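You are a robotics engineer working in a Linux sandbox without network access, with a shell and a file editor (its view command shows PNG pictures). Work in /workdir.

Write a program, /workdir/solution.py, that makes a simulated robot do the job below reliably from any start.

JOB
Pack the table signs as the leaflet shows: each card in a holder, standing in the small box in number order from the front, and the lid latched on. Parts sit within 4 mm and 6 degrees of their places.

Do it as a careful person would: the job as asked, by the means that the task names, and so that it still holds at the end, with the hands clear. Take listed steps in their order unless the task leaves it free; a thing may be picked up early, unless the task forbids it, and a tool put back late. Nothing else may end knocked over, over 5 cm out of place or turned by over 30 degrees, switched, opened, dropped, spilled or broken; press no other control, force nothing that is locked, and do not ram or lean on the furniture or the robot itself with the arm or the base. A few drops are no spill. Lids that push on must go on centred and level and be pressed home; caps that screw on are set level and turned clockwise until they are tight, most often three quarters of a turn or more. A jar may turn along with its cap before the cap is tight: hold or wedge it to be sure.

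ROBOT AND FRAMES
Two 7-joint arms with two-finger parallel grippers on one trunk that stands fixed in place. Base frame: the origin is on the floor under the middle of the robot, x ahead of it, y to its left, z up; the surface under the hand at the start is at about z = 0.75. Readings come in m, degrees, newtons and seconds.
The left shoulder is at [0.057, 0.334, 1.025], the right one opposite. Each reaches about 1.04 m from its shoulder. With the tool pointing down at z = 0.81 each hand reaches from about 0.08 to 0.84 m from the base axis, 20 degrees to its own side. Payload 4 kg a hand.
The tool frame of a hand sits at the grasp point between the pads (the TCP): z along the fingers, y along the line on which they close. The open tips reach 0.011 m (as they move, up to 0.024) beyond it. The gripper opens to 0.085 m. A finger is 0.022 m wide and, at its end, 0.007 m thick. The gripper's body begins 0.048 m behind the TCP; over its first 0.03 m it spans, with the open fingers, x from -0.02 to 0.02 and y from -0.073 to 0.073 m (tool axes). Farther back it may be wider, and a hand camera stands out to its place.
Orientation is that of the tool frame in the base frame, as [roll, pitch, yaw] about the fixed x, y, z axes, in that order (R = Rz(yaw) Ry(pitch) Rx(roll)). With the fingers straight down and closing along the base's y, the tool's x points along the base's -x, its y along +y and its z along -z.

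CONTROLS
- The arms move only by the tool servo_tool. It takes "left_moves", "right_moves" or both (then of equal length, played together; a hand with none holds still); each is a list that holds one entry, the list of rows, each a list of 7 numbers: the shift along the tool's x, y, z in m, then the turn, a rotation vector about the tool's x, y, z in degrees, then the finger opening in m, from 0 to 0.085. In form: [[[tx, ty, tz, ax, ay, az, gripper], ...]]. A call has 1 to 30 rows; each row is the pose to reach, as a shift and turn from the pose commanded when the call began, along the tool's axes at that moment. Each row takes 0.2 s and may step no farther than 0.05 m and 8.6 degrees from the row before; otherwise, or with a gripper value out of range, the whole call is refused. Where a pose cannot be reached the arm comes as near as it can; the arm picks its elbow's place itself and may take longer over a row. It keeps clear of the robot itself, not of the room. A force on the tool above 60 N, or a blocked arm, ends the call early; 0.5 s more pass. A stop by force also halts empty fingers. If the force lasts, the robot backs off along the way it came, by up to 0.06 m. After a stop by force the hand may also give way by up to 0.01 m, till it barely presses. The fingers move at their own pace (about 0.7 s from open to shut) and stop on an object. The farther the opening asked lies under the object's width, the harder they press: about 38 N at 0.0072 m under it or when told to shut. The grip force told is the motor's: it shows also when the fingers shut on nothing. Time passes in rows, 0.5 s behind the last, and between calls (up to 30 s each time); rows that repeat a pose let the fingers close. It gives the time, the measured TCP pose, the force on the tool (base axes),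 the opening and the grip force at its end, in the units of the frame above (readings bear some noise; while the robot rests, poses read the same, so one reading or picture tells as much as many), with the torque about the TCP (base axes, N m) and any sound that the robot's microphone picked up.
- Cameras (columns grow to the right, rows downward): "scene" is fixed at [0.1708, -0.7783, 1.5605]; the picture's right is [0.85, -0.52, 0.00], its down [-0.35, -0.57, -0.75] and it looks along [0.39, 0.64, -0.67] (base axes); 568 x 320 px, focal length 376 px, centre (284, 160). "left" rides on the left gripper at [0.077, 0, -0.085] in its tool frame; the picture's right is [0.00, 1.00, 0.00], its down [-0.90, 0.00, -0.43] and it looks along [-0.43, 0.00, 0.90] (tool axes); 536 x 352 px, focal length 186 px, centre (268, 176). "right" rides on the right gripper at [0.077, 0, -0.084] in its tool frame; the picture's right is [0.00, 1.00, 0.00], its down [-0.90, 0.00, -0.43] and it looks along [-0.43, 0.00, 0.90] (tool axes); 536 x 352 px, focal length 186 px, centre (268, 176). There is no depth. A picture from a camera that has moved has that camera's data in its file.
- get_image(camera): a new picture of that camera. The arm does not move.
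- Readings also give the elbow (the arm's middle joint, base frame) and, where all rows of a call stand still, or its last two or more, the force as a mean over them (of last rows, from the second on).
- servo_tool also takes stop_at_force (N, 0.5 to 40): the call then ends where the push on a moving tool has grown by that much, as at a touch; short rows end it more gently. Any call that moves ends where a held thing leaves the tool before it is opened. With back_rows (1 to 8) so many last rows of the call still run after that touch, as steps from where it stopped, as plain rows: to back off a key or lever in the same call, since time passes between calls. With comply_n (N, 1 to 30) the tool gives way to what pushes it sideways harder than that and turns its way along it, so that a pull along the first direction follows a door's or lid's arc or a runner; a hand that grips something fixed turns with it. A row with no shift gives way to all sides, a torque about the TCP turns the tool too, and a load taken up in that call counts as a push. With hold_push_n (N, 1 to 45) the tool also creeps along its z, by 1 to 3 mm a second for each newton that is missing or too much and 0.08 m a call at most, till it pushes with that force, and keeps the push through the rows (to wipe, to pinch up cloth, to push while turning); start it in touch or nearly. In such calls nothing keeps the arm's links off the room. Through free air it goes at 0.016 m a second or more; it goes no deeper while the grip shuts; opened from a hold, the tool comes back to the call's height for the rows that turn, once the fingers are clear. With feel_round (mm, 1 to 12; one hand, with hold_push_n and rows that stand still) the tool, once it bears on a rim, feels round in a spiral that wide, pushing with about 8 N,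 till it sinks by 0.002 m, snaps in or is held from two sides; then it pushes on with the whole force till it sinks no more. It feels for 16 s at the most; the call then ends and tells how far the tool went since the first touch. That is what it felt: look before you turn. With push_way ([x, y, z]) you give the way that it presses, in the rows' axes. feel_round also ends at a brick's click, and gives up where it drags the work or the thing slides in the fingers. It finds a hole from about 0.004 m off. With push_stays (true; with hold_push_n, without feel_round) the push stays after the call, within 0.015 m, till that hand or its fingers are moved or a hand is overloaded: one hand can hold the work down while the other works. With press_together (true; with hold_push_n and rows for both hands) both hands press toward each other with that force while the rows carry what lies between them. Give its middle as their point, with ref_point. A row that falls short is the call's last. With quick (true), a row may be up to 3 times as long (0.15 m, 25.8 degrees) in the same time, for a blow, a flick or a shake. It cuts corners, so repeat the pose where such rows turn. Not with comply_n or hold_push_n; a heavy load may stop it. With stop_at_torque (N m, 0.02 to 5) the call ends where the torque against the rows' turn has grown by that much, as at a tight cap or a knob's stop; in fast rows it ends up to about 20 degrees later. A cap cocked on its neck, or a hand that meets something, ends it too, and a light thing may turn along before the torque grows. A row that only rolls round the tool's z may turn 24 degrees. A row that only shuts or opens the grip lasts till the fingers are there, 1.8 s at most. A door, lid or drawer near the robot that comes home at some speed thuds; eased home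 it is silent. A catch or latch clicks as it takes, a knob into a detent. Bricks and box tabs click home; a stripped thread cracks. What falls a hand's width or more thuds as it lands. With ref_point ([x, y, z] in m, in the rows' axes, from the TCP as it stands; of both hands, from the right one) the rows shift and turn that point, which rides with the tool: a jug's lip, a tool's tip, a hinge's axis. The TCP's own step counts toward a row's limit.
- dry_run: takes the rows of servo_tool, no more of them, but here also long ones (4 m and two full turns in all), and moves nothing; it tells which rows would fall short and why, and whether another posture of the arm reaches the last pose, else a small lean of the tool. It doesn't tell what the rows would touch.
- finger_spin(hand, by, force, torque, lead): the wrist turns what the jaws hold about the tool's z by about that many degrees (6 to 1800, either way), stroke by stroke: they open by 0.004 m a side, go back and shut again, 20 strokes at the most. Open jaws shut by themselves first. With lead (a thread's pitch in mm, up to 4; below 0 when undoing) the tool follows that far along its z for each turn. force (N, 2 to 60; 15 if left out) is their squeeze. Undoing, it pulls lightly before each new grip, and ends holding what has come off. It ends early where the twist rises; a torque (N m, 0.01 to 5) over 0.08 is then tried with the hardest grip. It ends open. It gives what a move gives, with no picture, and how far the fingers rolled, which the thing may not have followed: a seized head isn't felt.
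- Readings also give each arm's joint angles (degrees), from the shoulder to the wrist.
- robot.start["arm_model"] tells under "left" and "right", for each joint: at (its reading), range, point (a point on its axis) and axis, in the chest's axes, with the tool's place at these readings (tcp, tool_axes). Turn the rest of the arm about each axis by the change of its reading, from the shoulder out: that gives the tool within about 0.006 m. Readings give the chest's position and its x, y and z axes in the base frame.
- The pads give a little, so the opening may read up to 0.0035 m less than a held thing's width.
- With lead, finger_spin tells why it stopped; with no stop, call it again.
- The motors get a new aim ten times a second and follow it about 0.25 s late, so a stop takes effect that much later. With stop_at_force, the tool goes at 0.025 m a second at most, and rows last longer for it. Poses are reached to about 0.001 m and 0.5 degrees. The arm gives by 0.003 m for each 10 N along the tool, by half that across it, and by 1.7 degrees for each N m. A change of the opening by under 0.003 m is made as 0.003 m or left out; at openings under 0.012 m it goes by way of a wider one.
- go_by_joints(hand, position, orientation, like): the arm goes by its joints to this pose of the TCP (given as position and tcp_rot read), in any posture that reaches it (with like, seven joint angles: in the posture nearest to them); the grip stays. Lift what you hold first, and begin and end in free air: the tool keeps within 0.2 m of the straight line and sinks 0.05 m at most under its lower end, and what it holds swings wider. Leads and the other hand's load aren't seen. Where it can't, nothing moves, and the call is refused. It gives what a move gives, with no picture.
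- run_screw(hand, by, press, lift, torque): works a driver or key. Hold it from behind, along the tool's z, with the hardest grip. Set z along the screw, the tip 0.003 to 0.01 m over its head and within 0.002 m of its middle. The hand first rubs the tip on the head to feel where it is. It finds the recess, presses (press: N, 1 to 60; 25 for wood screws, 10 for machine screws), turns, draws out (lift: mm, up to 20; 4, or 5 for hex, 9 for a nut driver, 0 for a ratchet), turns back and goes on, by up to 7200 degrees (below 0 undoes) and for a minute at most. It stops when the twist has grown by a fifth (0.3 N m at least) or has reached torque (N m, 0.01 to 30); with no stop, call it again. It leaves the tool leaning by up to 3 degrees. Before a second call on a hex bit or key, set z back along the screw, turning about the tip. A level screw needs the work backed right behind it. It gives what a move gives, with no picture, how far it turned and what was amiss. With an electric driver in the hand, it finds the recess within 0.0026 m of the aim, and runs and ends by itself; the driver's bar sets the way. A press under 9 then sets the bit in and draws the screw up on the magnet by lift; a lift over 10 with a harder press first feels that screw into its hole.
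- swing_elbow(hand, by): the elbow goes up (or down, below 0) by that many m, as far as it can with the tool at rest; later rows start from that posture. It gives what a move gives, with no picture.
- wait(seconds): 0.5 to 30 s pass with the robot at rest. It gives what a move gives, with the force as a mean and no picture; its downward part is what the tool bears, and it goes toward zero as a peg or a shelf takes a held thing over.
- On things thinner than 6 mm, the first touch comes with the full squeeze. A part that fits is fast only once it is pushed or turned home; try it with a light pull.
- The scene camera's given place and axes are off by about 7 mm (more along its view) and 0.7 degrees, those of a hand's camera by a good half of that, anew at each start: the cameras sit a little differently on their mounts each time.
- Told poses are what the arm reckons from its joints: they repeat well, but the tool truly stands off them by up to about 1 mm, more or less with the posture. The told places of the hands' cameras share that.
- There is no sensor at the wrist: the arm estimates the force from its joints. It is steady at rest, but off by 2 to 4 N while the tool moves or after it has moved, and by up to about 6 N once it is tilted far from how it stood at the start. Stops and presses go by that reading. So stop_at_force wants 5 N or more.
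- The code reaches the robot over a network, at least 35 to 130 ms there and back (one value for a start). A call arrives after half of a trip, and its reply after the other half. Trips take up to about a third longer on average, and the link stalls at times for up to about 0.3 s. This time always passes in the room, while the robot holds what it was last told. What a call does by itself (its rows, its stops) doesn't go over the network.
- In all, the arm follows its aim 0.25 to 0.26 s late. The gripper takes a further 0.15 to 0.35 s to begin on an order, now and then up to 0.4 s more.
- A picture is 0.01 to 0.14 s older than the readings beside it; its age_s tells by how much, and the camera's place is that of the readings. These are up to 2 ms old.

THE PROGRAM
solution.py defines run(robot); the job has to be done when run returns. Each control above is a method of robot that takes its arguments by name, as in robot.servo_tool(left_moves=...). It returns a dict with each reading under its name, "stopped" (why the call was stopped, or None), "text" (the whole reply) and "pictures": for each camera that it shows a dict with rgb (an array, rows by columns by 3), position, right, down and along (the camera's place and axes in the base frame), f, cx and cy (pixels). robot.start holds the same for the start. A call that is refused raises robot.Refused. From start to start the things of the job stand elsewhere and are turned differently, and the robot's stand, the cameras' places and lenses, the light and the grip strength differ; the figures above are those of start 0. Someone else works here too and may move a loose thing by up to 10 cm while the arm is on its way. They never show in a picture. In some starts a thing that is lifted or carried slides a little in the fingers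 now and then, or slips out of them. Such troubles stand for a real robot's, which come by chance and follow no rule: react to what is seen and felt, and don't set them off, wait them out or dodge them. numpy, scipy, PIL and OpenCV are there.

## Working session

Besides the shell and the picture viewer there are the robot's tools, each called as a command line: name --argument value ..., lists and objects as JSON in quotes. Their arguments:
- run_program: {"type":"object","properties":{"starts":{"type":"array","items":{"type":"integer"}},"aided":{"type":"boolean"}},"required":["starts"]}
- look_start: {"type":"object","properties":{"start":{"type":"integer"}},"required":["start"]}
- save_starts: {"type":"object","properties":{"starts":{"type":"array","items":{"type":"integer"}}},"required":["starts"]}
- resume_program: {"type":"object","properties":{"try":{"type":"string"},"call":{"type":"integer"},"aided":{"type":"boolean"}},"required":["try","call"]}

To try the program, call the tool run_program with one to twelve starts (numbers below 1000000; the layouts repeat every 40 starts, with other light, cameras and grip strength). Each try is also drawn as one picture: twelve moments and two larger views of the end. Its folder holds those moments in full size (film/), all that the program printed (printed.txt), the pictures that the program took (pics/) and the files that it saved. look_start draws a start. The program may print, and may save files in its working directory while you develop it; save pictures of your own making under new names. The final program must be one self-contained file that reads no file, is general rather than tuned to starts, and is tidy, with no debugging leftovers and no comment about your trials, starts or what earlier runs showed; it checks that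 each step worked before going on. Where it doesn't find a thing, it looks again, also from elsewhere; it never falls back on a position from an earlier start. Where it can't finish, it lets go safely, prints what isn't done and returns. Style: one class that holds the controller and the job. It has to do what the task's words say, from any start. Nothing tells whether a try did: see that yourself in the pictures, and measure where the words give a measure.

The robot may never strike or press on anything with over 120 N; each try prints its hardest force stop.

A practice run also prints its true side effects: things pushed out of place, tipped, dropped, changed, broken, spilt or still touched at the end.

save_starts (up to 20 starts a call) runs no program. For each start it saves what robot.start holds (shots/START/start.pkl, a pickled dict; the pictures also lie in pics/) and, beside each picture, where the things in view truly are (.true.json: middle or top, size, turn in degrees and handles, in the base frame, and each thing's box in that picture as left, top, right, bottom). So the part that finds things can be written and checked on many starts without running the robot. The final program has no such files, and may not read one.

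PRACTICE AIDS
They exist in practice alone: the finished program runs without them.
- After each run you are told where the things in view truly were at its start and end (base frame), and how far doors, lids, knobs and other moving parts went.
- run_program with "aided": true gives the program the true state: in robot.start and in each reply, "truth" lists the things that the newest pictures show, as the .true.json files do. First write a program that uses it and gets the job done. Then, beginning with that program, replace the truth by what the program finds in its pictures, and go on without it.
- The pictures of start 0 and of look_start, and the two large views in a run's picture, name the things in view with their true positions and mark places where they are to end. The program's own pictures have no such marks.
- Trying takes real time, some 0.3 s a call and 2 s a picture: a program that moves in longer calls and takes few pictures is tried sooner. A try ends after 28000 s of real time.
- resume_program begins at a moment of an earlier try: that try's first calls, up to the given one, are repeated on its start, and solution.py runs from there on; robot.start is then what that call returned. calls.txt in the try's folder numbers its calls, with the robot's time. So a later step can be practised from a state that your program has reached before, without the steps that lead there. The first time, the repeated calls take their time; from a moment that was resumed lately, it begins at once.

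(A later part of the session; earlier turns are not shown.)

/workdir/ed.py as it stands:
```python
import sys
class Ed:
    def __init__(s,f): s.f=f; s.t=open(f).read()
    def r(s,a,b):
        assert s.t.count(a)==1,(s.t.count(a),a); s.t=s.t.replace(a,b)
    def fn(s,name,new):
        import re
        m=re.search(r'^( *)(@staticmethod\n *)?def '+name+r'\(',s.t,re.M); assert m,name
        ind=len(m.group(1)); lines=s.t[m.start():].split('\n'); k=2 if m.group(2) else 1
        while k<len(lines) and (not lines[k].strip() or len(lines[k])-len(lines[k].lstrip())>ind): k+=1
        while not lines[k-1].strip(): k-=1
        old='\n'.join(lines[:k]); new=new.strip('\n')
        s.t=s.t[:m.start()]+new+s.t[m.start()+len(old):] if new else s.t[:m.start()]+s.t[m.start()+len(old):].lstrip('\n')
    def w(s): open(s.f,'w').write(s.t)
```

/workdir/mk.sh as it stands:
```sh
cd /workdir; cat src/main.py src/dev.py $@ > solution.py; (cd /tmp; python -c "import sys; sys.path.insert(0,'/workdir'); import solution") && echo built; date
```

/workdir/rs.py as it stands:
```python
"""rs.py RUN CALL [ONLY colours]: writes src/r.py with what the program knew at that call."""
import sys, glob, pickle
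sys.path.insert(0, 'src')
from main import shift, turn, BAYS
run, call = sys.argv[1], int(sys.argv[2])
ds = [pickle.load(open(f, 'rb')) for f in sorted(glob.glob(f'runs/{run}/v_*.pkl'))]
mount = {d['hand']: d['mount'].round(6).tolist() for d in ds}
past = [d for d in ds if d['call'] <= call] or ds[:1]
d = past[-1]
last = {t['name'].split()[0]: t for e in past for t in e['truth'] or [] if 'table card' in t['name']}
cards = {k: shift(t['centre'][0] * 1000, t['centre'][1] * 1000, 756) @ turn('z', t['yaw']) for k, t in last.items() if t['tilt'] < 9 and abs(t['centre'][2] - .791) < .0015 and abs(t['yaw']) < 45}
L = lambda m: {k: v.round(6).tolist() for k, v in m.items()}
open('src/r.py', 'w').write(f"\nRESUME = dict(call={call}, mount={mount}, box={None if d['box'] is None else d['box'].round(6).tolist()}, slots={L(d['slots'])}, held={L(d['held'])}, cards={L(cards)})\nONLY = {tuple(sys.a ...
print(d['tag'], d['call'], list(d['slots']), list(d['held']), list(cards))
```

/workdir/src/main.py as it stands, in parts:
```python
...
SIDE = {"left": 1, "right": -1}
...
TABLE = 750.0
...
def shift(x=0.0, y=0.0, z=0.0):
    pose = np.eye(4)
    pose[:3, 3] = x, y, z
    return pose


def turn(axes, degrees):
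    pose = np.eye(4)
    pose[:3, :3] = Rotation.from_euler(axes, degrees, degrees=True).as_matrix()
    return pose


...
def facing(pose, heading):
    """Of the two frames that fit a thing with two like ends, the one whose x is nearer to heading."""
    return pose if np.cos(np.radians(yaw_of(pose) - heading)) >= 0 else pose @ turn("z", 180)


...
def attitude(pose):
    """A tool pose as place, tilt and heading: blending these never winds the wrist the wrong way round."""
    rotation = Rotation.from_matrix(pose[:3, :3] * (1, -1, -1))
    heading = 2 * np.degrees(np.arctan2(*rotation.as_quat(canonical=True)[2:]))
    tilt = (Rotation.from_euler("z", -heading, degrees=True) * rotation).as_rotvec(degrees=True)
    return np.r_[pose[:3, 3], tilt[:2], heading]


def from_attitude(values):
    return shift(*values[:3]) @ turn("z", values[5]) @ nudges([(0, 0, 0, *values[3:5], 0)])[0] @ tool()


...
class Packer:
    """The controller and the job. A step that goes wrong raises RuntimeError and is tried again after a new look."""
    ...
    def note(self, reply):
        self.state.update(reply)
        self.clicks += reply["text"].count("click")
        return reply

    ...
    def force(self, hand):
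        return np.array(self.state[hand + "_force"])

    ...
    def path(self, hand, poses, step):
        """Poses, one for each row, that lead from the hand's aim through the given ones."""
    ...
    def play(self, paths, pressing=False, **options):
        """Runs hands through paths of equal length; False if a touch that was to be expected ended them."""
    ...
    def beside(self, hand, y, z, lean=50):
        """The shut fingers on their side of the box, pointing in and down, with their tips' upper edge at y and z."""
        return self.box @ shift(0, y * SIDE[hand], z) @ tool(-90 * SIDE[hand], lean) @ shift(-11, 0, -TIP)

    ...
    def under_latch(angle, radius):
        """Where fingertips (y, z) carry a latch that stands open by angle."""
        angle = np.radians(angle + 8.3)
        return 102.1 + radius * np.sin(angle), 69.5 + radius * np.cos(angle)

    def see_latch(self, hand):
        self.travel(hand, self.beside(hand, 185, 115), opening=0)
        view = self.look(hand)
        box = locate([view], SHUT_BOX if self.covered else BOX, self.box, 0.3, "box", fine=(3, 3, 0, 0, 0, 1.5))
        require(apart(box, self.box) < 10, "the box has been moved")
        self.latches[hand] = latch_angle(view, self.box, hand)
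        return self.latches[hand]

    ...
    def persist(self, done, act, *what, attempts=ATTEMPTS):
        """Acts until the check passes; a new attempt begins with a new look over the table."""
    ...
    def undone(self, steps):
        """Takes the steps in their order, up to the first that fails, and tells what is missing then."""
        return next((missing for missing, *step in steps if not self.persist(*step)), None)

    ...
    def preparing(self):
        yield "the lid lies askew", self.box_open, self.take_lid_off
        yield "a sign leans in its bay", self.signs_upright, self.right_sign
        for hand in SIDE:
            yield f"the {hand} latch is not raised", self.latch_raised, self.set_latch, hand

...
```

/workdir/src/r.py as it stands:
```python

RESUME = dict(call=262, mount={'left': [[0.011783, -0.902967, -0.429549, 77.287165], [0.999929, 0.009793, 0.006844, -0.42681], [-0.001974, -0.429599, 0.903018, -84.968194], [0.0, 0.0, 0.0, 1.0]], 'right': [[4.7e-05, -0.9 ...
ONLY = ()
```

```bash
cd /workdir; cut -c1-300 runs/105_start158/printed.txt | tail -22; grep -n "push" runs/111_start18[0-3]/log.txt | cut -c1-150 | head -30
```

```text
lift 32 (np.float64(4.47213595499958), np.float64(8.0))
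lift 36 (np.float64(3.0), np.float64(3.0))
lift 41 (np.float64(4.242640687119285), np.float64(2.0))
err 43 the right hand lost what it held
lift 48 (np.float64(4.242640687119285), np.float64(3.0))
lift 56 (np.float64(0.0), np.float64(4.0))
err 66 the right hand lost what it held
err 67 the right hand did not get a proper grip
lift 68 (np.float64(1.0), np.float64(14.0))
lift 69 (np.float64(3.1622776601683795), np.float64(2.0))
err 81 the right hand lost what it held
lift 83 (np.float64(0.0), np.float64(15.0))
err 96 the right hand lost what it held
err 101 the right hand lost what it held
err 102 the right hand did not get a proper grip
c-press 1 of 20 [3,6,j2 @-2,0] rms [0.8 0.9]
c-drop 0 of 20 rms [0.6 0.7]
d-press 2 of 20 [3,34,j1 @2,-0] [4,9,j1 @1,-1] rms [1.3 1.4]
d-drop 0 of 20 rms [1.2 0.9]
y-press 4 of 20 [6,5,j0 @0,-0] [2,4,j0 @-2,0] [6,20,j3 @-2,0] [5,9,j1 @1,-1] rms [0.9 1. ]
y-drop 0 of 20 rms [0.6 0.9]
t 1666.6 calls 1461 pictures 235
runs/111_start180/log.txt:165:    push 343 [ -1.3  14.8   0.3 113.5  93.3] [  -1.2  -12.1   -0.8 -114.1   93.5]
runs/111_start180/log.txt:166:    push 344 [ -1.   19.5   0.6 113.1  93.2] [  -1.5  -16.1    0.7 -114.2   93.6]
runs/111_start180/log.txt:168:    push 345 [  2.8  20.2   0.  110.2  93.7] [   0.1  -19.3    1.6 -113.    94.3]
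runs/111_start181/log.txt:137:    push 298 [  0.2  12.8   1.9 112.   93.5] [   1.7  -10.2    0.8 -111.7   93.7]
runs/111_start182/log.txt:131:    push 284 [ -1.1  13.   -0.1 112.8  92.9] [  -0.1  -13.6    0.9 -112.7   93.7]
runs/111_start182/log.txt:132:    push 285 [ -1.8  18.5   0.4 112.5  92.7] [  -0.5  -17.5    1.  -112.8   93.7]
runs/111_start182/log.txt:133:    push 286 [ -2.2  22.1   1.1 111.7  93.1] [  -0.8  -22.3    0.6 -112.8   93.7]
runs/111_start182/log.txt:134:    push 287 [ -1.6  26.3   1.1 111.4  92.9] [  -1.5  -27.     0.9 -112.9   93.7]
runs/111_start183/log.txt:153:    push 294 [ -4.4  13.    3.7 111.8  93.5] [  -2.2  -12.1    0.5 -112.    93.2]
```

```bash
cd /workdir; df -h . | tail -1; cat > src/x30.py <<'E'
class X(Dev):
    def tell(self):
        self.note(self.robot.get_image(camera="left"))
        T = self.state["truth"]
        now = {t["name"][:9]: np.r_[np.multiply(t["centre"], 1000), t.get("yaw") or 0] for t in T if "lid w" in t["name"] or "table card" in t["name"] or "small clear" in t["name"]}
        old, self.was = getattr(self, "was", now), now
        self.moved = now["small cle"] - old["small cle"]
        self.rel = max([np.abs(now[k] - old[k] - self.moved)[:3].max() for k in now if k in old and k[:3] != "lid"])
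        self.ang = [next((round(t["now"]) for t in T if h + " latch" in t["name"]), -1) for h in SIDE]
        self.box = facing(shift(*now["small cle"][:2], TABLE) @ turn("z", now["small cle"][3] + 90), 0)
        self.off = (inv(self.box) @ np.r_[now["lid with "][:3], 1])[:3] - (0, 0, 100) if "lid with " in now else np.full(3, 99)
        self.thrown = bool(np.abs(self.off).max() > 4.5)
        self.kick = self.thrown or norm(self.moved[:2]) > 3 or self.rel > 2.5
        return f"[{norm(self.moved[:2]):.0f}/{self.rel:.0f} {self.ang[0]},{self.ang[1]}" + f" T{self.off.round()}" * self.thrown + "]"
    def missed(self, *a): pass
    def both(self, points, other=None, **k):
        return self.play({hand: [self.beside(hand, *point) for point in way] for hand, way in zip(SIDE, (points, other or points))}, pressing=True, **k)
    def to(self, y, z, lean, n):
        self.play({h: [from_attitude(v) for v in np.linspace(attitude(self.aim[h]), attitude(self.beside(h, y, z, lean)), n + 1)[1:]] for h in SIDE}, pressing=True)
    def reopen(self):
        self.both([(125, 100, 50), (125, 112, 45), (120, 126, 40), (95, 130, 35), (66, 126, 30), (62, 116, 30), (65, 109, 30), (65, 109, 30)] + [(y, 109, 30) for y in range(71, 105, 4)]
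                  + [(104, 116, 30), (108, 130, 35), (135, 130, 40), (165, 125, 45), (185, 115, 50), (185, 115, 50)])
    def close(self):
        stats = {v: [0, 0, 0] for v in STROKES}; self.covered = False
        for rep in range(REPS):
            try:
                if not self.covered:
                    if self.undone(self.preparing()) or not self.persist(self.lid_seated, self.put_lid_on, attempts=3): break
                    self.see_latch("right"); self.see_latch("left"); self.tell()
                v = list(STROKES)[rep % len(STROKES)]
                self.clicks = 0
                STROKES[v](self); s = self.tell()
                stats[v][0] += 1; stats[v][1] += self.kick; stats[v][2] += self.thrown
                if self.kick or rep < SHOW: print(v, rep, s, self.clicks)
                if self.thrown:
                    self.to(150, 100, 50, 6); self.to(185, 135, 50, 3)
                else:
                    self.reopen(); s = self.tell()
                    if self.kick or rep < SHOW or not 40 < self.ang[0] < 95: print("  open", rep, s)
                if self.thrown: self.covered = False; self.overview = []
            except (RuntimeError, self.robot.Refused) as e:
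                print("err", rep, e); self.covered = False; self.overview = []
        print("STATS", stats)
    def filling(self): return [] if "RESUME" in globals() else super().filling()
UNDER = [(170, 90), (155, 72), (140, 60), (130, 54), (130, 54)]
def arc(s, angles): return [s.under_latch(a, 29.5) for a in angles]
def V0(s): s.both(UNDER + arc(s, range(105, 40, -10)) + [(121, 89), (116, 92.5), (113, 94), (111, 94), (109, 94)])
def fast(s): s.both(UNDER + arc(s, (100, 80, 60)) + [(122, 89), (109, 94)])
STROKES = dict(V0=V0, fast=fast); REPS = 8; SHOW = 8
E
cat > src/x31.py <<'E'
    
X.run = lambda self: (setattr(self, "lid", shift(548, -449, TABLE) @ turn("z", 6)), setattr(X, "covered", True), self.tell(), X.loop(self))
E
sed -i 's/        stats = {v: \[0, 0, 0\] for v in STROKES}; self.covered = False/        stats = {v: [0, 0, 0] for v in STROKES}; self.covered = "RESUME" in globals()/' src/x30.py
cat > src/x31.py <<'E'
X.run = lambda self: (setattr(self, "lid", shift(548, -449, TABLE) @ turn("z", 6)), self.tell(), self.close())
E
python rs.py 112_start199 253; sh mk.sh src/r.py src/x30.py src/x31.py
```

```text
/dev/vda        252G   12G   70G  15% /
see_latch 253 ['blue', 'red', 'yellow', 'green'] [] []
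built
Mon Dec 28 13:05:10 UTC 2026
```

resume_program --try "112_start199" --call 253 --aided true

```text
start 199: the program ran to its end; ended at 487 s after 33 calls; force stops 0; side effects: none; picture: runs/115_start199/film.png
truly, at the start (base frame, m): small clear box middle [0.552, -0.149, 0.797], turned -76.0 degrees; lid with the black handle middle [0.548, -0.449, 0.769], turned -84.0 degrees; acrylic sign holder middle [0.47, 0.087, 0.781], turned -103.0 degrees; red table card middle [0.616, 0.278, 0.791], turned 1.0 degrees; acrylic sign holder middle [0.541, 0.088, 0.781], turned -90.0 degrees; yellow table card middle [0.617, 0.218, 0.791], turned 1.0 degrees; acrylic sign holder middle [0.619, 0.085, 0.781], turned -103.0 degrees; green table card middle [0.615, 0.308, 0.791], turned 1.0 degrees; acrylic sign holder middle [0.763, -0.017, 0.781], turned -71.0 degrees; blue table card middle [0.616, 0.244, 0.791], turned 1.0 degrees; left latch of the small box middle [0.524, -0.039, 0.81], turned to 158.0 degrees (shut 0.0, open 158.0); right latch of the small box middle [0.58, -0.259, 0.81], turned to 158.0 degrees (shut 0.0, open 158.0); marker pack middle [0.515, 0.385, 0.759], turned -3.0 degrees; card rack middle [0.616, 0.261, 0.76], turned 1.0 degrees
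truly, at the end (base frame, m): small clear box middle [0.585, -0.287, 0.797], turned -80.0 degrees; lid with the black handle middle [0.584, -0.285, 0.85], turned -80.0 degrees; acrylic sign holder middle [0.564, -0.289, 0.785], turned -81.0 degrees; red table card middle [0.524, -0.295, 0.793], turned -81.0 degrees; acrylic sign holder middle [0.644, -0.275, 0.785], turned -80.0 degrees; yellow table card middle [0.563, -0.288, 0.793], turned -81.0 degrees; acrylic sign holder middle [0.524, -0.296, 0.785], turned -81.0 degrees; green table card middle [0.604, -0.281, 0.793], turned -81.0 degrees; acrylic sign holder middle [0.605, -0.282, 0.785], turned -81.0 degrees; blue table card middle [0.644, -0.274, 0.793], turned -80.0 degrees; right latch of the small box middle [0.603, -0.392, 0.84], turned to -0.0 degrees (shut 0.0, open 158.0); left latch of the small box middle [0.564, -0.166, 0.828], turned to 76.5 degrees (shut 0.0, open 158.0); table sign leaflet middle [0.798, -0.347, 0.895], turned -89.0 degrees; card rack middle [0.616, 0.269, 0.76], turned 2.0 degrees
truly, parts that move: left latch of the small box turns from 0 (shut) to 158 (open) degrees: 158 at the start, 6 to 158 on the way, 76.5 at the end; right latch of the small box turns from 0 (shut) to 158 (open) degrees: 158 at the start, -0 to 158 on the way, -0 at the end
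V0 0 [1/4 6,5] 0
  open 0 [1/1 59,59]
fast 1 [1/1 6,5] 0
  open 1 [0/1 60,60]
V0 2 [0/1 6,6] 0
  open 2 [1/1 60,59]
fast 3 [1/1 7,0] 1
  open 3 [28/1 74,0]
V0 4 [1/2 6,0] 0
  open 4 [26/1 108,0]
fast 5 [2/1 7,0] 0
  open 5 [25/0 114,0]
V0 6 [3/4 7,0] 0
  open 6 [27/2 74,0]
fast 7 [1/2 7,0] 0
  open 7 [26/2 76,0]
STATS {'V0': [4, np.int64(2), 0], 'fast': [4, np.int64(0), 0]}
t 486.9 calls 286 pictures 0
```

```bash
cd /workdir; python - <<'E'
import sys; sys.path.insert(0,'/workdir')
from ed import Ed
e=Ed('/workdir/src/x30.py')
e.r('(113, 94), (111, 94), (109, 94)])','(113, 94), (112, 94)])')
e.r('[(122, 89), (109, 94)])','[(122, 89), (113, 94), (112, 94)])')
e.r('REPS = 8; SHOW = 8','REPS = 160; SHOW = 0')
e.r('''                if self.thrown:
                    self.to(150''','''                if 0 in self.ang and not self.thrown: print("clicked", rep); break
                if self.thrown:
                    self.to(150''')
e.r('self.kick = self.thrown or norm(self.moved[:2]) > 3 or self.rel > 2.5','self.kick = bool(self.thrown or norm(self.moved[:2]) > 3 or self.rel > 4.5)')
e.w()
E
sh mk.sh src/r.py src/x30.py src/x31.py
```

```text
built
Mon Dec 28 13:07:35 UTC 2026
```

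resume_program --try "112_start199" --call 253 --aided true

```text
start 199: the program ran to its end; ended at 1461 s after 495 calls; force stops 1, the hardest at 60 N; side effects: none; picture: runs/116_start199/film.png
truly, at the start (base frame, m): small clear box middle [0.552, -0.149, 0.797], turned -76.0 degrees; lid with the black handle middle [0.548, -0.449, 0.769], turned -84.0 degrees; acrylic sign holder middle [0.47, 0.087, 0.781], turned -103.0 degrees; red table card middle [0.616, 0.278, 0.791], turned 1.0 degrees; acrylic sign holder middle [0.541, 0.088, 0.781], turned -90.0 degrees; yellow table card middle [0.617, 0.218, 0.791], turned 1.0 degrees; acrylic sign holder middle [0.619, 0.085, 0.781], turned -103.0 degrees; green table card middle [0.615, 0.308, 0.791], turned 1.0 degrees; acrylic sign holder middle [0.763, -0.017, 0.781], turned -71.0 degrees; blue table card middle [0.616, 0.244, 0.791], turned 1.0 degrees; left latch of the small box middle [0.524, -0.039, 0.81], turned to 158.0 degrees (shut 0.0, open 158.0); right latch of the small box middle [0.58, -0.259, 0.81], turned to 158.0 degrees (shut 0.0, open 158.0); marker pack middle [0.515, 0.385, 0.759], turned -3.0 degrees; card rack middle [0.616, 0.261, 0.76], turned 1.0 degrees
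truly, at the end (base frame, m): small clear box middle [0.547, -0.102, 0.797], turned -76.0 degrees; lid with the black handle middle [0.548, -0.45, 0.769], turned 6.0 degrees; acrylic sign holder middle [0.528, -0.105, 0.785], turned -77.0 degrees; red table card middle [0.488, -0.115, 0.793], turned -77.0 degrees; acrylic sign holder middle [0.61, -0.086, 0.789], turned -76.0 degrees; yellow table card middle [0.528, -0.107, 0.793], turned -77.0 degrees; acrylic sign holder middle [0.488, -0.115, 0.785], turned -77.0 degrees; green table card middle [0.568, -0.097, 0.793], turned -76.0 degrees; acrylic sign holder middle [0.568, -0.096, 0.785], turned -76.0 degrees; blue table card middle [0.613, -0.086, 0.797], turned -76.0 degrees; left latch of the small box middle [0.521, 0.01, 0.838], turned to 29.6 degrees (shut 0.0, open 158.0); right latch of the small box middle [0.576, -0.22, 0.83], turned to 68.4 degrees (shut 0.0, open 158.0); brown kit box left front ear middle [0.467, 0.541, 0.751], turned to -0.0 degrees (shut 90.0, open 0.0); marker pack middle [0.515, 0.385, 0.759], turned -3.0 degrees; brown kit box inner wall middle [0.59, 0.481, 0.751], turned to -0.0 degrees (shut 90.0, open 0.0); brown kit box wall top middle [0.59, 0.51, 0.751], turned to -0.0 degrees (shut 90.0, open 0.0)
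truly, parts that move: left latch of the small box turns from 0 (shut) to 158 (open) degrees: 158 at the start, 7.1 to 158 on the way, 29.6 at the end; right latch of the small box turns from 0 (shut) to 158 (open) degrees: 158 at the start, 6 to 158 on the way, 68.4 at the end; brown kit box inner wall turns from 90 (shut) to 0 (open) degrees: -0 at the start, -0 to -0 on the way, -0 at the end; brown kit box left front ear turns from 90 (shut) to 0 (open) degrees: -0 at the start, -0 to -0 on the way, -0 at the end; brown kit box wall top turns from 90 (shut) to 0 (open) degrees: -0 at the start, -0 to -0 on the way, -0 at the end; brown kit box front wall turns from 90 (shut) to 0 (open) degrees: -0 at the start, -0 to -0 on the way, -0 at the end; brown kit box left side turns from 90 (shut) to 0 (open) degrees: 0 at the start, 0 to 0 on the way, 0 at the end
fast 7 [3/5 7,7] 0
V0 16 [8/7 7,7 T[-79.  -2.  13.]] 0
  (call 322, picture 0)
  (call 354, picture 9)
  open 24 [19/9 26,66]
  open 33 [4/7 55,64]
  open 41 [15/5 70,34]
  open 43 [41/5 28,68]
err 44 row 1 steps farther than a row can; nothing moved
  (call 546, picture 35)
  (call 578, picture 44)
  right_sign False [('blue', -15)] call 591 picture 50
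Trouble: something is in the way of the right hand.
  (call 594, picture 50)
  right_sign False [('blue', -15)] call 608 picture 56
Trouble: something is in the way of the right hand.
  (call 611, picture 56)
  right_sign False [('blue', -15)] call 625 picture 62
Trouble: something is in the way of the right hand.
  (call 628, picture 62)
  right_sign False [('blue', -15)] call 642 picture 68
Trouble: something is in the way of the right hand.
  (call 645, picture 68)
  right_sign False [('blue', -15)] call 659 picture 74
Trouble: something is in the way of the right hand.
  (call 662, picture 74)
  right_sign False [('blue', -15)] call 676 picture 80
Trouble: something is in the way of the right hand.
  (call 679, picture 80)
  right_sign False [('blue', -15)] call 693 picture 86
Trouble: something is in the way of the right hand.
  (call 696, picture 86)
  right_sign False [('blue', -15)] call 710 picture 92
Trouble: something is in the way of the right hand.
  (call 713, picture 92)
  right_sign False [('blue', -15)] call 727 picture 98
Trouble: something is in the way of the right hand.
  (call 730, picture 98)
  right_sign False [('blue', -15)] call 744 picture 104
Trouble: something is in the way of the right hand.
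STATS {'V0': [22, 1, 1], 'fast': [22, 1, 0]}
t 1460.8 calls 747 pictures 104
```

```bash
cd /workdir; python - <<'E'
import sys; sys.path.insert(0,'/workdir')
from ed import Ed
e=Ed('/workdir/src/x30.py')
e.r('''    def filling(self): return [] if "RESUME" in globals() else super().filling()''','''    def filling(self): return list(super().filling())[:4]
    def find_leaning(self, views): self.leaning = []
    def survey(self): Packer.survey(self)
    def phases(self, *parts):
        for k, part in enumerate(parts):
            self.both(part)
            if k < len(parts) - 1:
                s = self.tell()
                if self.kick: print("   phase", k, s)
                if self.thrown: return''')
e.r('''if "lid w" in t["name"] or "table card" in t["name"] or "small clear" in t["name"]}''','''if "lid w" in t["name"] or "small clear" in t["name"]}''')
e.r('''for k in now if k in old and k[:3] != "lid"])''','''for k in now if k in old])''')
e.r('self.rel > 4.5','self.rel > 6')
e.r('(65, 109, 30), (65, 109, 30)] + [(y, 109, 30)','(65, 110, 30), (65, 110, 30)] + [(y, 110, 30)')
e.r('''STROKES = dict(V0=V0, fast=fast); REPS = 160''','''def split(s): s.phases(UNDER + arc(s, range(105, 40, -10)), [(121, 89)], [(116, 92.5)], [(113, 94), (112, 94)])
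STROKES = dict(V0=V0, fast=fast, split=split); REPS = 150''')
e.r('''                    if self.thrown: self.covered''','''                    if self.thrown: self.covered''') if 0 else None
e.r('''                if self.thrown: self.covered = False; self.overview = []''','''                if self.thrown: self.covered = False; self.overview = []
                elif not all(40 < a < 100 for a in self.ang if a >= 0): self.reopen(); self.tell()''')
e.w()
E
sh mk.sh src/x30.py
```

```text
built
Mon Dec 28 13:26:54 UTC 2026
```

run_program --starts '[195,196,202,204]' --aided true

```text
start 195: the program ran to its end; ended at 3199 s after 1770 calls; force stops 0; side effects: none; picture: runs/117_start195/film.png
truly, at the start (base frame, m): small clear box middle [0.588, -0.179, 0.797], turned -92.0 degrees; lid with the black handle middle [0.556, -0.438, 0.769], turned 104.0 degrees; acrylic sign holder middle [0.471, 0.083, 0.781], turned -98.0 degrees; red table card middle [0.664, 0.275, 0.791], turned -14.0 degrees; acrylic sign holder middle [0.552, 0.097, 0.781], turned -85.0 degrees; yellow table card middle [0.649, 0.216, 0.791], turned -14.0 degrees; acrylic sign holder middle [0.619, 0.094, 0.781], turned -93.0 degrees; green table card middle [0.671, 0.304, 0.791], turned -14.0 degrees; acrylic sign holder middle [0.752, 0.006, 0.781], turned -103.0 degrees; blue table card middle [0.656, 0.242, 0.791], turned -14.0 degrees; right latch of the small box middle [0.585, -0.292, 0.81], turned to 158.0 degrees (shut 0.0, open 158.0); left latch of the small box middle [0.591, -0.065, 0.81], turned to 158.0 degrees (shut 0.0, open 158.0); marker pack middle [0.515, 0.385, 0.759], turned -3.0 degrees; card rack middle [0.66, 0.258, 0.76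], turned -14.0 degrees
truly, at the end (base frame, m): small clear box middle [0.444, -0.021, 0.797], turned -95.0 degrees; lid with the black handle middle [0.444, -0.022, 0.85], turned 85.0 degrees; acrylic sign holder middle [0.383, -0.015, 0.785], turned -96.0 degrees; red table card middle [0.664, 0.275, 0.791], turned -14.0 degrees; acrylic sign holder middle [0.464, -0.024, 0.785], turned 85.0 degrees; yellow table card middle [0.649, 0.216, 0.791], turned -14.0 degrees; acrylic sign holder middle [0.504, -0.027, 0.785], turned -95.0 degrees; green table card middle [0.671, 0.304, 0.791], turned -14.0 degrees; acrylic sign holder middle [0.424, -0.02, 0.785], turned -95.0 degrees; blue table card middle [0.656, 0.242, 0.791], turned -14.0 degrees; brown kit box left front ear middle [0.467, 0.541, 0.751], turned to -0.0 degrees (shut 90.0, open 0.0); marker pack middle [0.515, 0.385, 0.759], turned -3.0 degrees; brown kit box inner wall middle [0.59, 0.481, 0.751], turned to -0.0 degrees (shut 90.0, open 0.0); brown kit box wall top middle [0.59, 0.51, 0.751], turned to -0.0 degrees (shut 90.0, open 0.0); brown kit box front wall middle [0.59, 0.54, 0.751], turned to -0.0 degrees (shut 90.0, open 0.0); brown kit box left side middle [0.467, 0.663, 0.751], turned to 0.0 degrees (shut 90.0, open 0.0)
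truly, parts that move: right latch of the small box turns from 0 (shut) to 158 (open) degrees: 158 at the start, 6.6 to 158 on the way, 8.5 at the end; left latch of the small box turns from 0 (shut) to 158 (open) degrees: 158 at the start, 0 to 158 on the way, 0 at the end; brown kit box inner wall turns from 90 (shut) to 0 (open) degrees: -0 at the start, -0 to -0 on the way, -0 at the end; brown kit box left front ear turns from 90 (shut) to 0 (open) degrees: -0 at the start, -0 to -0 on the way, -0 at the end; brown kit box wall top turns from 90 (shut) to 0 (open) degrees: -0 at the start, -0 to -0 on the way, -0 at the end; brown kit box front wall turns from 90 (shut) to 0 (open) degrees: -0 at the start, -0 to -0 on the way, -0 at the end; brown kit box left side turns from 90 (shut) to 0 (open) degrees: 0 at the start, 0 to 0 on the way, 0 at the end; brown kit box right front ear turns from 90 (shut) to 0 (open) degrees: -0 at the start, -0 to -0 on the way, -0 at the end
  thud enter_bay call 30
Trouble: the right hand lost what it held.
  rescue [-108.1  234.5   14. ] [  96.8    1.  -103.5] left [509.3  52.2 798.4  -6.8  -1.   76.4] call 107 picture 31
   phase 2 [3/11 12,8 T[-0.  4. 12.]]
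split 2 [0/0 12,8 T[-0.  4. 12.]] 0
Trouble: the lid is not to be seen.
V0 9 [1/11 8,8 T[ 0.  5. 12.]] 0
  high touch put_back 9.0 call 405
  open 10 [3/1 62,54]
  open 14 [4/2 63,55]
   phase 2 [1/18 11,13 T[-8.  7. 19.]]
split 20 [0/0 11,13 T[-8.  7. 19.]] 0
Trouble: the right hand lost what it held.
  open 41 [4/3 62,52]
   phase 1 [5/35 29,11 T[ 34. -13.  17.]]
split 44 [0/1 29,10 T[ 34. -12.  17.]] 0
  open 46 [3/0 61,54]
   phase 2 [3/1 9,8]
  open 81 [6/2 61,46]
  open 90 [4/0 61,50]
  open 104 [3/0 52,60]
  open 106 [4/0 61,49]
fast 109 [1/2 8,8 T[2. 0. 6.]] 0
   phase 1 [4/23 20,28 T[  2. -10.  23.]]
split 113 [0/0 20,28 T[  2. -10.  23.]] 0
Trouble: the lid is not to be seen.
  open 124 [3/2 62,53]
clicked 146
STATS {'V0': [49, 1, 1], 'fast': [49, 1, 1], 'split': [49, 4, 4]}
The signs are packed and latched in.
t 3198.7 calls 1770 pictures 273

start 196: the program ran to its end; ended at 3129 s after 1666 calls; force stops 0; side effects: none; picture: runs/117_start196/film.png
truly, at the start (base frame, m): small clear box middle [0.615, -0.119, 0.797], turned -92.0 degrees; lid with the black handle middle [0.614, -0.414, 0.769], turned -71.0 degrees; acrylic sign holder middle [0.524, 0.085, 0.781], turned -86.0 degrees; red table card middle [0.591, 0.28, 0.791], turned -21.0 degrees; acrylic sign holder middle [0.587, 0.086, 0.781], turned -95.0 degrees; yellow table card middle [0.569, 0.224, 0.791], turned -21.0 degrees; acrylic sign holder middle [0.674, 0.087, 0.781], turned -93.0 degrees; green table card middle [0.602, 0.308, 0.791], turned -21.0 degrees; acrylic sign holder middle [0.845, 0.062, 0.781], turned -74.0 degrees; blue table card middle [0.579, 0.249, 0.791], turned -21.0 degrees; right latch of the small box middle [0.611,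 -0.233, 0.81], turned to 158.0 degrees (shut 0.0, open 158.0); left latch of the small box middle [0.619, -0.006, 0.81], turned to 158.0 degrees (shut 0.0, open 158.0); card rack middle [0.585, 0.264, 0.76], turned -21.0 degrees; marker pack middle [0.565, 0.385, 0.759], turned -3.0 degrees
truly, at the end (base frame, m): small clear box middle [0.567, -0.3, 0.797], turned -84.0 degrees; lid with the black handle middle [0.568, -0.302, 0.85], turned -84.0 degrees; acrylic sign holder middle [0.547, -0.303, 0.785], turned -84.0 degrees; red table card middle [0.591, 0.28, 0.791], turned -21.0 degrees; acrylic sign holder middle [0.628, -0.295, 0.785], turned -84.0 degrees; yellow table card middle [0.569, 0.224, 0.791], turned -21.0 degrees; acrylic sign holder middle [0.507, -0.308, 0.785], turned -84.0 degrees; green table card middle [0.602, 0.308, 0.791], turned -21.0 degrees; acrylic sign holder middle [0.588, -0.299, 0.785], turned -84.0 degrees; blue table card middle [0.579, 0.249, 0.791], turned -21.0 degrees; right latch of the small box middle [0.58, -0.42, 0.833], turned to 56.4 degrees (shut 0.0, open 158.0); brown kit box left front ear middle [0.517, 0.541, 0.751], turned to -0.0 degrees (shut 90.0, open 0.0); marker pack middle [0.565, 0.385, 0.759], turned -3.0 degrees; brown kit box left side middle [0.517, 0.663, 0.751], turned to 0.0 degrees (shut 90.0, open 0.0); brown kit box inner wall middle [0.64, 0.481, 0.751], turned to -0.0 degrees (shut 90.0, open 0.0); brown kit box front wall middle [0.64, 0.54, 0.751], turned to -0.0 degrees (shut 90.0, open 0.0)
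truly, parts that move: right latch of the small box turns from 0 (shut) to 158 (open) degrees: 158 at the start, 6.9 to 158 on the way, 56.4 at the end; left latch of the small box turns from 0 (shut) to 158 (open) degrees: 158 at the start, 7.4 to 158 on the way, 56.3 at the end; brown kit box inner wall turns from 90 (shut) to 0 (open) degrees: -0 at the start, -0 to -0 on the way, -0 at the end; brown kit box left front ear turns from 90 (shut) to 0 (open) degrees: -0 at the start, -0 to -0 on the way, -0 at the end; brown kit box left side turns from 90 (shut) to 0 (open) degrees: 0 at the start, 0 to 0 on the way, 0 at the end; brown kit box wall top turns from 90 (shut) to 0 (open) degrees: -0 at the start, -0 to -0 on the way, -0 at the end; brown kit box front wall turns from 90 (shut) to 0 (open) degrees: -0 at the start, -0 to -0 on the way, -0 at the end
  open 3 [5/0 50,65]
V0 6 [2/46 8,8 T[  7. -46.  30.]] 0
   phase 0 [3/85 14,39 T[  8. -45.  85.]]
split 8 [0/20 14,38 T[  8. -28.  66.]] 0
  open 16 [4/1 54,64]
  open 18 [4/3 54,63]
V0 57 [2/10 13,7 T[ 2. -5. 11.]] 0
  high touch put_back 62.9 call 747
fast 82 [2/18 8,7 T[ 5. -7. 19.]] 0
Trouble: the lid is not to be seen.
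fast 85 [3/2 8,7] 0
   phase 2 [2/18 10,10 T[-9. -6. 19.]]
split 89 [0/0 10,10 T[-9. -6. 19.]] 0
Trouble: the lid is not to be seen.
STATS {'V0': [50, 2, 2], 'fast': [50, 2, 1], 'split': [50, 2, 2]}
The signs are packed and latched in.
t 3128.9 calls 1666 pictures 233

start 202: the program ran to its end; ended at 2594 s after 1426 calls; force stops 0; side effects: none; picture: runs/117_start202/film.png
truly, at the start (base frame, m): small clear box middle [0.561, -0.097, 0.797], turned -107.0 degrees; lid with the black handle middle [0.553, -0.414, 0.769], turned -50.0 degrees; acrylic sign holder middle [0.447, 0.132, 0.781], turned -84.0 degrees; red table card middle [0.511, 0.315, 0.791], turned 5.0 degrees; acrylic sign holder middle [0.53, 0.139, 0.781], turned -89.0 degrees; yellow table card middle [0.516, 0.256, 0.791], turned 5.0 degrees; acrylic sign holder middle [0.606, 0.132, 0.781], turned -86.0 degrees; green table card middle [0.508, 0.345, 0.791], turned 5.0 degrees; acrylic sign holder middle [0.752, 0.118, 0.781], turned -86.0 degrees; blue table card middle [0.514, 0.282, 0.791], turned 5.0 degrees; card rack middle [0.512, 0.299, 0.76], turned 5.0 degrees; right latch of the small box middle [0.528, -0.205, 0.81], turned to 158.0 degrees (shut 0.0, open 158.0); marker pack middle [0.515, 0.435, 0.759], turned -3.0 degrees; left latch of the small box middle [0.595, 0.012, 0.81], turned to 158.0 degrees (shut 0.0, open 158.0); red timer middle [0.665, 0.435, 0.759], turned -95.0 degrees; brown kit box inner wall middle [0.59, 0.531, 0.751], turned to -0.0 degrees (shut 90.0, open 0.0)
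truly, at the end (base frame, m): small clear box middle [0.491, -0.153, 0.797], turned -108.0 degrees; lid with the black handle middle [0.49, -0.154, 0.85], turned 72.0 degrees; acrylic sign holder middle [0.472, -0.146, 0.785], turned -107.0 degrees; red table card middle [0.511, 0.315, 0.791], turned 5.0 degrees; acrylic sign holder middle [0.549, -0.171, 0.785], turned -107.0 degrees; yellow table card middle [0.516, 0.256, 0.791], turned 5.0 degrees; acrylic sign holder middle [0.433, -0.133, 0.785], turned -108.0 degrees; green table card middle [0.508, 0.345, 0.791], turned 5.0 degrees; acrylic sign holder middle [0.511, -0.158, 0.785], turned -108.0 degrees; blue table card middle [0.514, 0.282, 0.791], turned 5.0 degrees; marker pack middle [0.515, 0.435, 0.759], turned -3.0 degrees; brown kit box left front ear middle [0.467, 0.591, 0.751], turned to -0.0 degrees (shut 90.0, open 0.0); right latch of the small box middle [0.457, -0.257, 0.839], turned to 8.7 degrees (shut 0.0, open 158.0); brown kit box inner wall middle [0.59, 0.531, 0.751], turned to -0.0 degrees (shut 90.0, open 0.0); brown kit box wall top middle [0.59, 0.56, 0.751], turned to -0.0 degrees (shut 90.0, open 0.0); brown kit box front wall middle [0.59, 0.59, 0.751], turned to -0.0 degrees (shut 90.0, open 0.0)
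truly, parts that move: right latch of the small box turns from 0 (shut) to 158 (open) degrees: 158 at the start, 7.4 to 158 on the way, 8.7 at the end; left latch of the small box turns from 0 (shut) to 158 (open) degrees: 158 at the start, -0 to 158 on the way, -0 at the end; brown kit box inner wall turns from 90 (shut) to 0 (open) degrees: -0 at the start, -0 to -0 on the way, -0 at the end; brown kit box left front ear turns from 90 (shut) to 0 (open) degrees: -0 at the start, -0 to -0 on the way, -0 at the end; brown kit box wall top turns from 90 (shut) to 0 (open) degrees: -0 at the start, -0 to -0 on the way, -0 at the end; brown kit box front wall turns from 90 (shut) to 0 (open) degrees: -0 at the start, -0 to -0 on the way, -0 at the end
fast 1 [4/3 10,8 T[4. 1. 5.]] 0
   phase 2 [4/2 14,8]
  open 19 [5/2 64,54]
V0 24 [1/11 19,21 T[ 7.  1. 14.]] 0
   phase 1 [4/43 20,28 T[  7. -11.  43.]]
split 44 [0/9 20,28 T[10. -7. 35.]] 0
split 53 [3/4 8,8 T[-5. -0.  6.]] 0
   phase 1 [5/25 12,27 T[ -1. -11.  25.]]
split 119 [0/12 17,27 T[-0. -5. 13.]] 0
clicked 121
STATS {'V0': [41, 1, 1], 'fast': [41, 1, 1], 'split': [40, 3, 3]}
The signs are packed and latched in.
t 2594.4 calls 1426 pictures 212

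start 204: the program ran to its end; ended at 1645 s after 717 calls; force stops 0; side effects: none; picture: runs/117_start204/film.png
truly, at the start (base frame, m): small clear box middle [0.528, -0.191, 0.797], turned -93.0 degrees; lid with the black handle middle [0.487, -0.474, 0.769], turned -114.0 degrees; acrylic sign holder middle [0.425, 0.063, 0.781], turned -80.0 degrees; red table card middle [0.566, 0.236, 0.791], turned -10.0 degrees; acrylic sign holder middle [0.491, 0.057, 0.781], turned -89.0 degrees; yellow table card middle [0.556, 0.177, 0.791], turned -10.0 degrees; acrylic sign holder middle [0.561, 0.037, 0.781], turned -94.0 degrees; green table card middle [0.572, 0.266, 0.791], turned -10.0 degrees; acrylic sign holder middle [0.683, 0.02, 0.781], turned -91.0 degrees; blue table card middle [0.56, 0.203, 0.791], turned -10.0 degrees; left latch of the small box middle [0.533, -0.077, 0.81], turned to 158.0 degrees (shut 0.0, open 158.0); right latch of the small box middle [0.522, -0.304, 0.81], turned to 158.0 degrees (shut 0.0, open 158.0); card rack middle [0.563, 0.219, 0.76], turned -10.0 degrees; marker pack middle [0.465, 0.335, 0.759], turned -3.0 degrees; red timer middle [0.615, 0.335, 0.759], turned -95.0 degrees
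truly, at the end (base frame, m): small clear box middle [0.506, -0.075, 0.797], turned -103.0 degrees; lid with the black handle middle [0.672, -0.172, 0.821], turned -105.0 degrees; acrylic sign holder middle [0.486, -0.07, 0.785], turned -103.0 degrees; red table card middle [0.566, 0.236, 0.791], turned -10.0 degrees; acrylic sign holder middle [0.566, -0.088, 0.785], turned -103.0 degrees; yellow table card middle [0.556, 0.177, 0.791], turned -10.0 degrees; acrylic sign holder middle [0.446, -0.062, 0.785], turned -103.0 degrees; green table card middle [0.572, 0.266, 0.791], turned -10.0 degrees; acrylic sign holder middle [0.526, -0.08, 0.785], turned -103.0 degrees; blue table card middle [0.56, 0.203, 0.791], turned -10.0 degrees; brown kit box left front ear middle [0.417, 0.491, 0.751], turned to -0.0 degrees (shut 90.0, open 0.0); brown kit box front wall middle [0.54, 0.49, 0.751], turned to -0.0 degrees (shut 90.0, open 0.0); brown kit box wall top middle [0.54, 0.46, 0.751], turned to -0.0 degrees (shut 90.0, open 0.0); brown kit box inner wall middle [0.54, 0.431, 0.751], turned to -0.0 degrees (shut 90.0, open 0.0); brown kit box left side middle [0.417, 0.613, 0.751], turned to 0.0 degrees (shut 90.0, open 0.0); marker pack middle [0.465, 0.335, 0.759], turned -3.0 degrees
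truly, parts that move: left latch of the small box turns from 0 (shut) to 158 (open) degrees: 158 at the start, 7.8 to 158 on the way, 8.6 at the end; right latch of the small box turns from 0 (shut) to 158 (open) degrees: 158 at the start, 7.7 to 158 on the way, 8.6 at the end; brown kit box inner wall turns from 90 (shut) to 0 (open) degrees: -0 at the start, -0 to -0 on the way, -0 at the end; brown kit box wall top turns from 90 (shut) to 0 (open) degrees: -0 at the start, -0 to -0 on the way, -0 at the end; brown kit box left front ear turns from 90 (shut) to 0 (open) degrees: -0 at the start, -0 to -0 on the way, -0 at the end; brown kit box front wall turns from 90 (shut) to 0 (open) degrees: -0 at the start, -0 to -0 on the way, -0 at the end; brown kit box left side turns from 90 (shut) to 0 (open) degrees: 0 at the start, 0 to 0 on the way, 0 at the end
  high touch seat 7.1 call 94
Trouble: the lid is not to be seen.
  open 20 [4/3 64,54]
V0 27 [0/8 8,12 T[1. 5. 9.]] 0
Trouble: the lid is not to be seen.
   phase 0 [3/3 29,38]
V0 36 [5/190 8,8 T[210. -66.  -9.]] 0
Trouble: something is in the way of the right hand.
Trouble: something is in the way of the right hand.
Trouble: the lid is not where it was seen.
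Trouble: something is in the way of the right hand.
Trouble: something is in the way of the right hand.
Trouble: the lid is not where it was seen.
Trouble: the lid is not where it was seen.
Trouble: the lid is not where it was seen.
Trouble: the lid is not where it was seen.
Trouble: the lid is not where it was seen.
STATS {'V0': [13, 2, 2], 'fast': [12, 0, 0], 'split': [12, 0, 0]}
The signs are packed and latched in.
t 1645.0 calls 717 pictures 171
```

```bash
cd /workdir; for d in runs/108_start17? runs/111_start1* runs/112_start*; do echo -n "$(basename $d | cut -c10-):$(grep -m12 '    push' $d/log.txt | sed 's/\[/ /g' | awk '{if ($4>m) m=$4} END {print int(m)}') "; done; echo; tail -42 runs/117_start204/log.txt | grep -v EDGE | cut -c1-170; ls runs/117_start204/v_*take_lid.png | tail -9
```

```text
170:19 171:0 172:35 173:16 174:14 175:22 176:23 177:27 178:25 179:30 180:20 181:12 182:26 183:13 184:12 185:24 186:32 187:29 188:29 189:14 190:26 191:32 192:30 193:26 194:29 195:23 196:20 197:32 198:18 199:14 201:37 202:14 203:31 204:19 
 89 latch_raised  BOX       pale   q 0.74 step [-0.1 -0.  -0.3  0.   0.  -0. ] err [-1.5 -0.2 -0.3] yaw 0.3 tilt 0
 90 see_latch     BOX       pale   q 0.72 step [0.  0.  0.  0.  0.  0.1] err [-1.3  1.2 -0.3] yaw 0.3 tilt 0
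 90 latch right 10 true [12.1]
 92 latch_raised  BOX       pale   q 0.77 step [-0.   0.1 -0.6  0.   0.   0. ] err [-0.9  0.2 -0.6] yaw 0.2 tilt 0
 93 see_latch     BOX       pale   q 0.70 step [-0. -0.  0.  0.  0.  0.] err [-1.7  2.2 -0.6] yaw 0.3 tilt 0
 93 latch right 54 true [61.8]
 95 lid_seated    LID       pale   q 0.39 step [ 4.5 -3.6 -9.7 -1.5 -1.  -1. ] err [410.1  43.5  67. ] yaw 14.8 tilt 0
 96 take_lid      LID       pale   q 0.79 step [-0.2  0.1 -1.3  0.   0.   0.2] err [ 0.1  1.  -1.3] yaw 0.8 tilt 0
    shut right 15.6 call 480
 97 put_lid_on    BOX       pale   q 0.65 step [-0.  -0.  -0.3  0.   0.  -0. ] err [-0.6 -0.5 -0.3] yaw 0.2 tilt 0
 97 put_lid_on    BOX       pale   q 0.70 step [-0.   0.1 -0.2  0.   0.   0. ] err [-1.2 -0.1 -0.2] yaw 0.3 tilt 0
 97 put_lid_on    LID       pale   q 0.65 step [-1.2  0.   1.5 -0.   0.8 -0.3] err [-0.3  0.8 -0.3] yaw -0.2 tilt 0
    set down [-0.6  0.   2.9 -0.1  0.   0.3]
 99 lid_seated    LID       pale   q 0.69 step [ 0.1 -0.  -1.5 -0.   0.3  0.4] err [0.2 1.2 0.5] yaw 0.1 tilt 0
100 see_latch     SHUT_BOX  pale   q 0.71 step [ 0.   0.1  0.   0.   0.  -0. ] err [-1.5  0.3  0. ] yaw -0.1 tilt 0
100 latch right 52 true [61.8]
101 see_latch     SHUT_BOX  pale   q 0.81 step [ 0.  -0.   0.   0.   0.   0.1] err [-0.6 -1.7  0. ] yaw 0.1 tilt 0
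101 latch left 98 true [79.4]
108 take_lid      LID       pale   q 0.57 step [-0.3 -3.   3.2  1.4 -2.2 -0.7] err [ 0.4 -1.9 -3.5] yaw 0.7 tilt 122
    call 571 t 1101.6 approach [] stopped in row 9 (right hand): the force on the tool changed by as much as was asked;
115 take_lid      LID       pale   q 0.47 step [ 0.5 -0.   1.8  2.  -3.4  1.5] err [-0.3 -2.6 -4.6] yaw 0.1 tilt 137
    call 589 t 1166.0 approach [] stopped in row 7 (right hand): the force on the tool changed by as much as was asked;
122 take_lid      LID       pale   q 0.40 step [-0.4 -1.2 -0.7 -2.2  1.1  1.5] err [ 0.8 -2.8 -6.5] yaw -4.7 tilt 138
129 take_lid      LID       pale   q 0.48 step [ 1.  -3.   1.3  4.  -1.8 -1.5] err [ 0.2 -1.4 -5.7] yaw -0.3 tilt 138
    call 622 t 1288.6 approach [] stopped in row 8 (right hand): the force on the tool changed by as much as was asked;
136 take_lid      LID       pale   q 0.50 step [-3.  -1.7 -4.  -4.   1.4  1.3] err [  0.3  -3.4 -10.5] yaw 0.6 tilt 138
    call 640 t 1355.5 approach [] stopped in row 8 (right hand): the force on the tool changed by as much as was asked;
143 take_lid      LID       pale   q 0.43 step [-1.1 -1.  -2.6 -3.  -0.1  1.5] err [ 0.2 -2.2 -7.8] yaw -3.9 tilt 138
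150 take_lid      LID       pale   q 0.44 step [-0.3 -0.8 -1.9  2.  -1.6 -0.1] err [-0.7  3.6 -8.7] yaw -0.7 tilt 138
157 take_lid      LID       pale   q 0.44 step [ 1.5  0.3  2.1  1.7 -4.   1.5] err [-0.1 -2.  -4.6] yaw -0.8 tilt 138
164 take_lid      LID       pale   q 0.43 step [-1.4 -1.4 -2.8 -2.7  0.5  1.5] err [ 0.3 -2.  -7.6] yaw -4.0 tilt 138
171 take_lid      LID       pale   q 0.44 step [-0.7 -1.2 -1.2 -3.2  1.1  1.5] err [-0.6 -2.3 -8.8] yaw -3.0 tilt 138
runs/117_start204/v_115_take_lid.png
runs/117_start204/v_122_take_lid.png
runs/117_start204/v_129_take_lid.png
runs/117_start204/v_136_take_lid.png
runs/117_start204/v_143_take_lid.png
runs/117_start204/v_150_take_lid.png
runs/117_start204/v_157_take_lid.png
runs/117_start204/v_164_take_lid.png
runs/117_start204/v_171_take_lid.png
```

```bash
cd /workdir; python - <<'E'
import sys; sys.path.insert(0,'/workdir')
from ed import Ed
e=Ed('/workdir/src/x30.py')
e.r('''STROKES = dict(V0=V0, fast=fast, split=split); REPS = 150''','''def q1(s): s.both(UNDER + arc(s, (100, 80, 60)) + [(122, 89), (103, 96), (103, 94)])
def q2(s): s.both(UNDER + arc(s, (100, 80, 65, 65)) + [(104, 100), (103, 94)])
STROKES = dict(q1=q1, q2=q2); REPS = 160''')
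e.r('''                if self.kick or rep < SHOW: print(v, rep, s, self.clicks)''','''                if self.kick or rep < 2: print(v, rep, s, self.clicks, *[round(norm(self.force(h))) for h in SIDE])''')
e.r('''                    if self.kick or rep < SHOW or not 40 < self.ang[0] < 95: print("  open", rep, s)''','''                    if self.thrown or not 40 < self.ang[0] < 95: print("  open", rep, s)''')
e.r('''self.both([(125, 100, 50), (125, 112, 45)''','''self.both([(110, 94, 50), (117, 94, 50), (125, 100, 50), (125, 112, 45)''')
e.w()
E
sh mk.sh src/x30.py
```

```text
built
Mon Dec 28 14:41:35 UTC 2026
```

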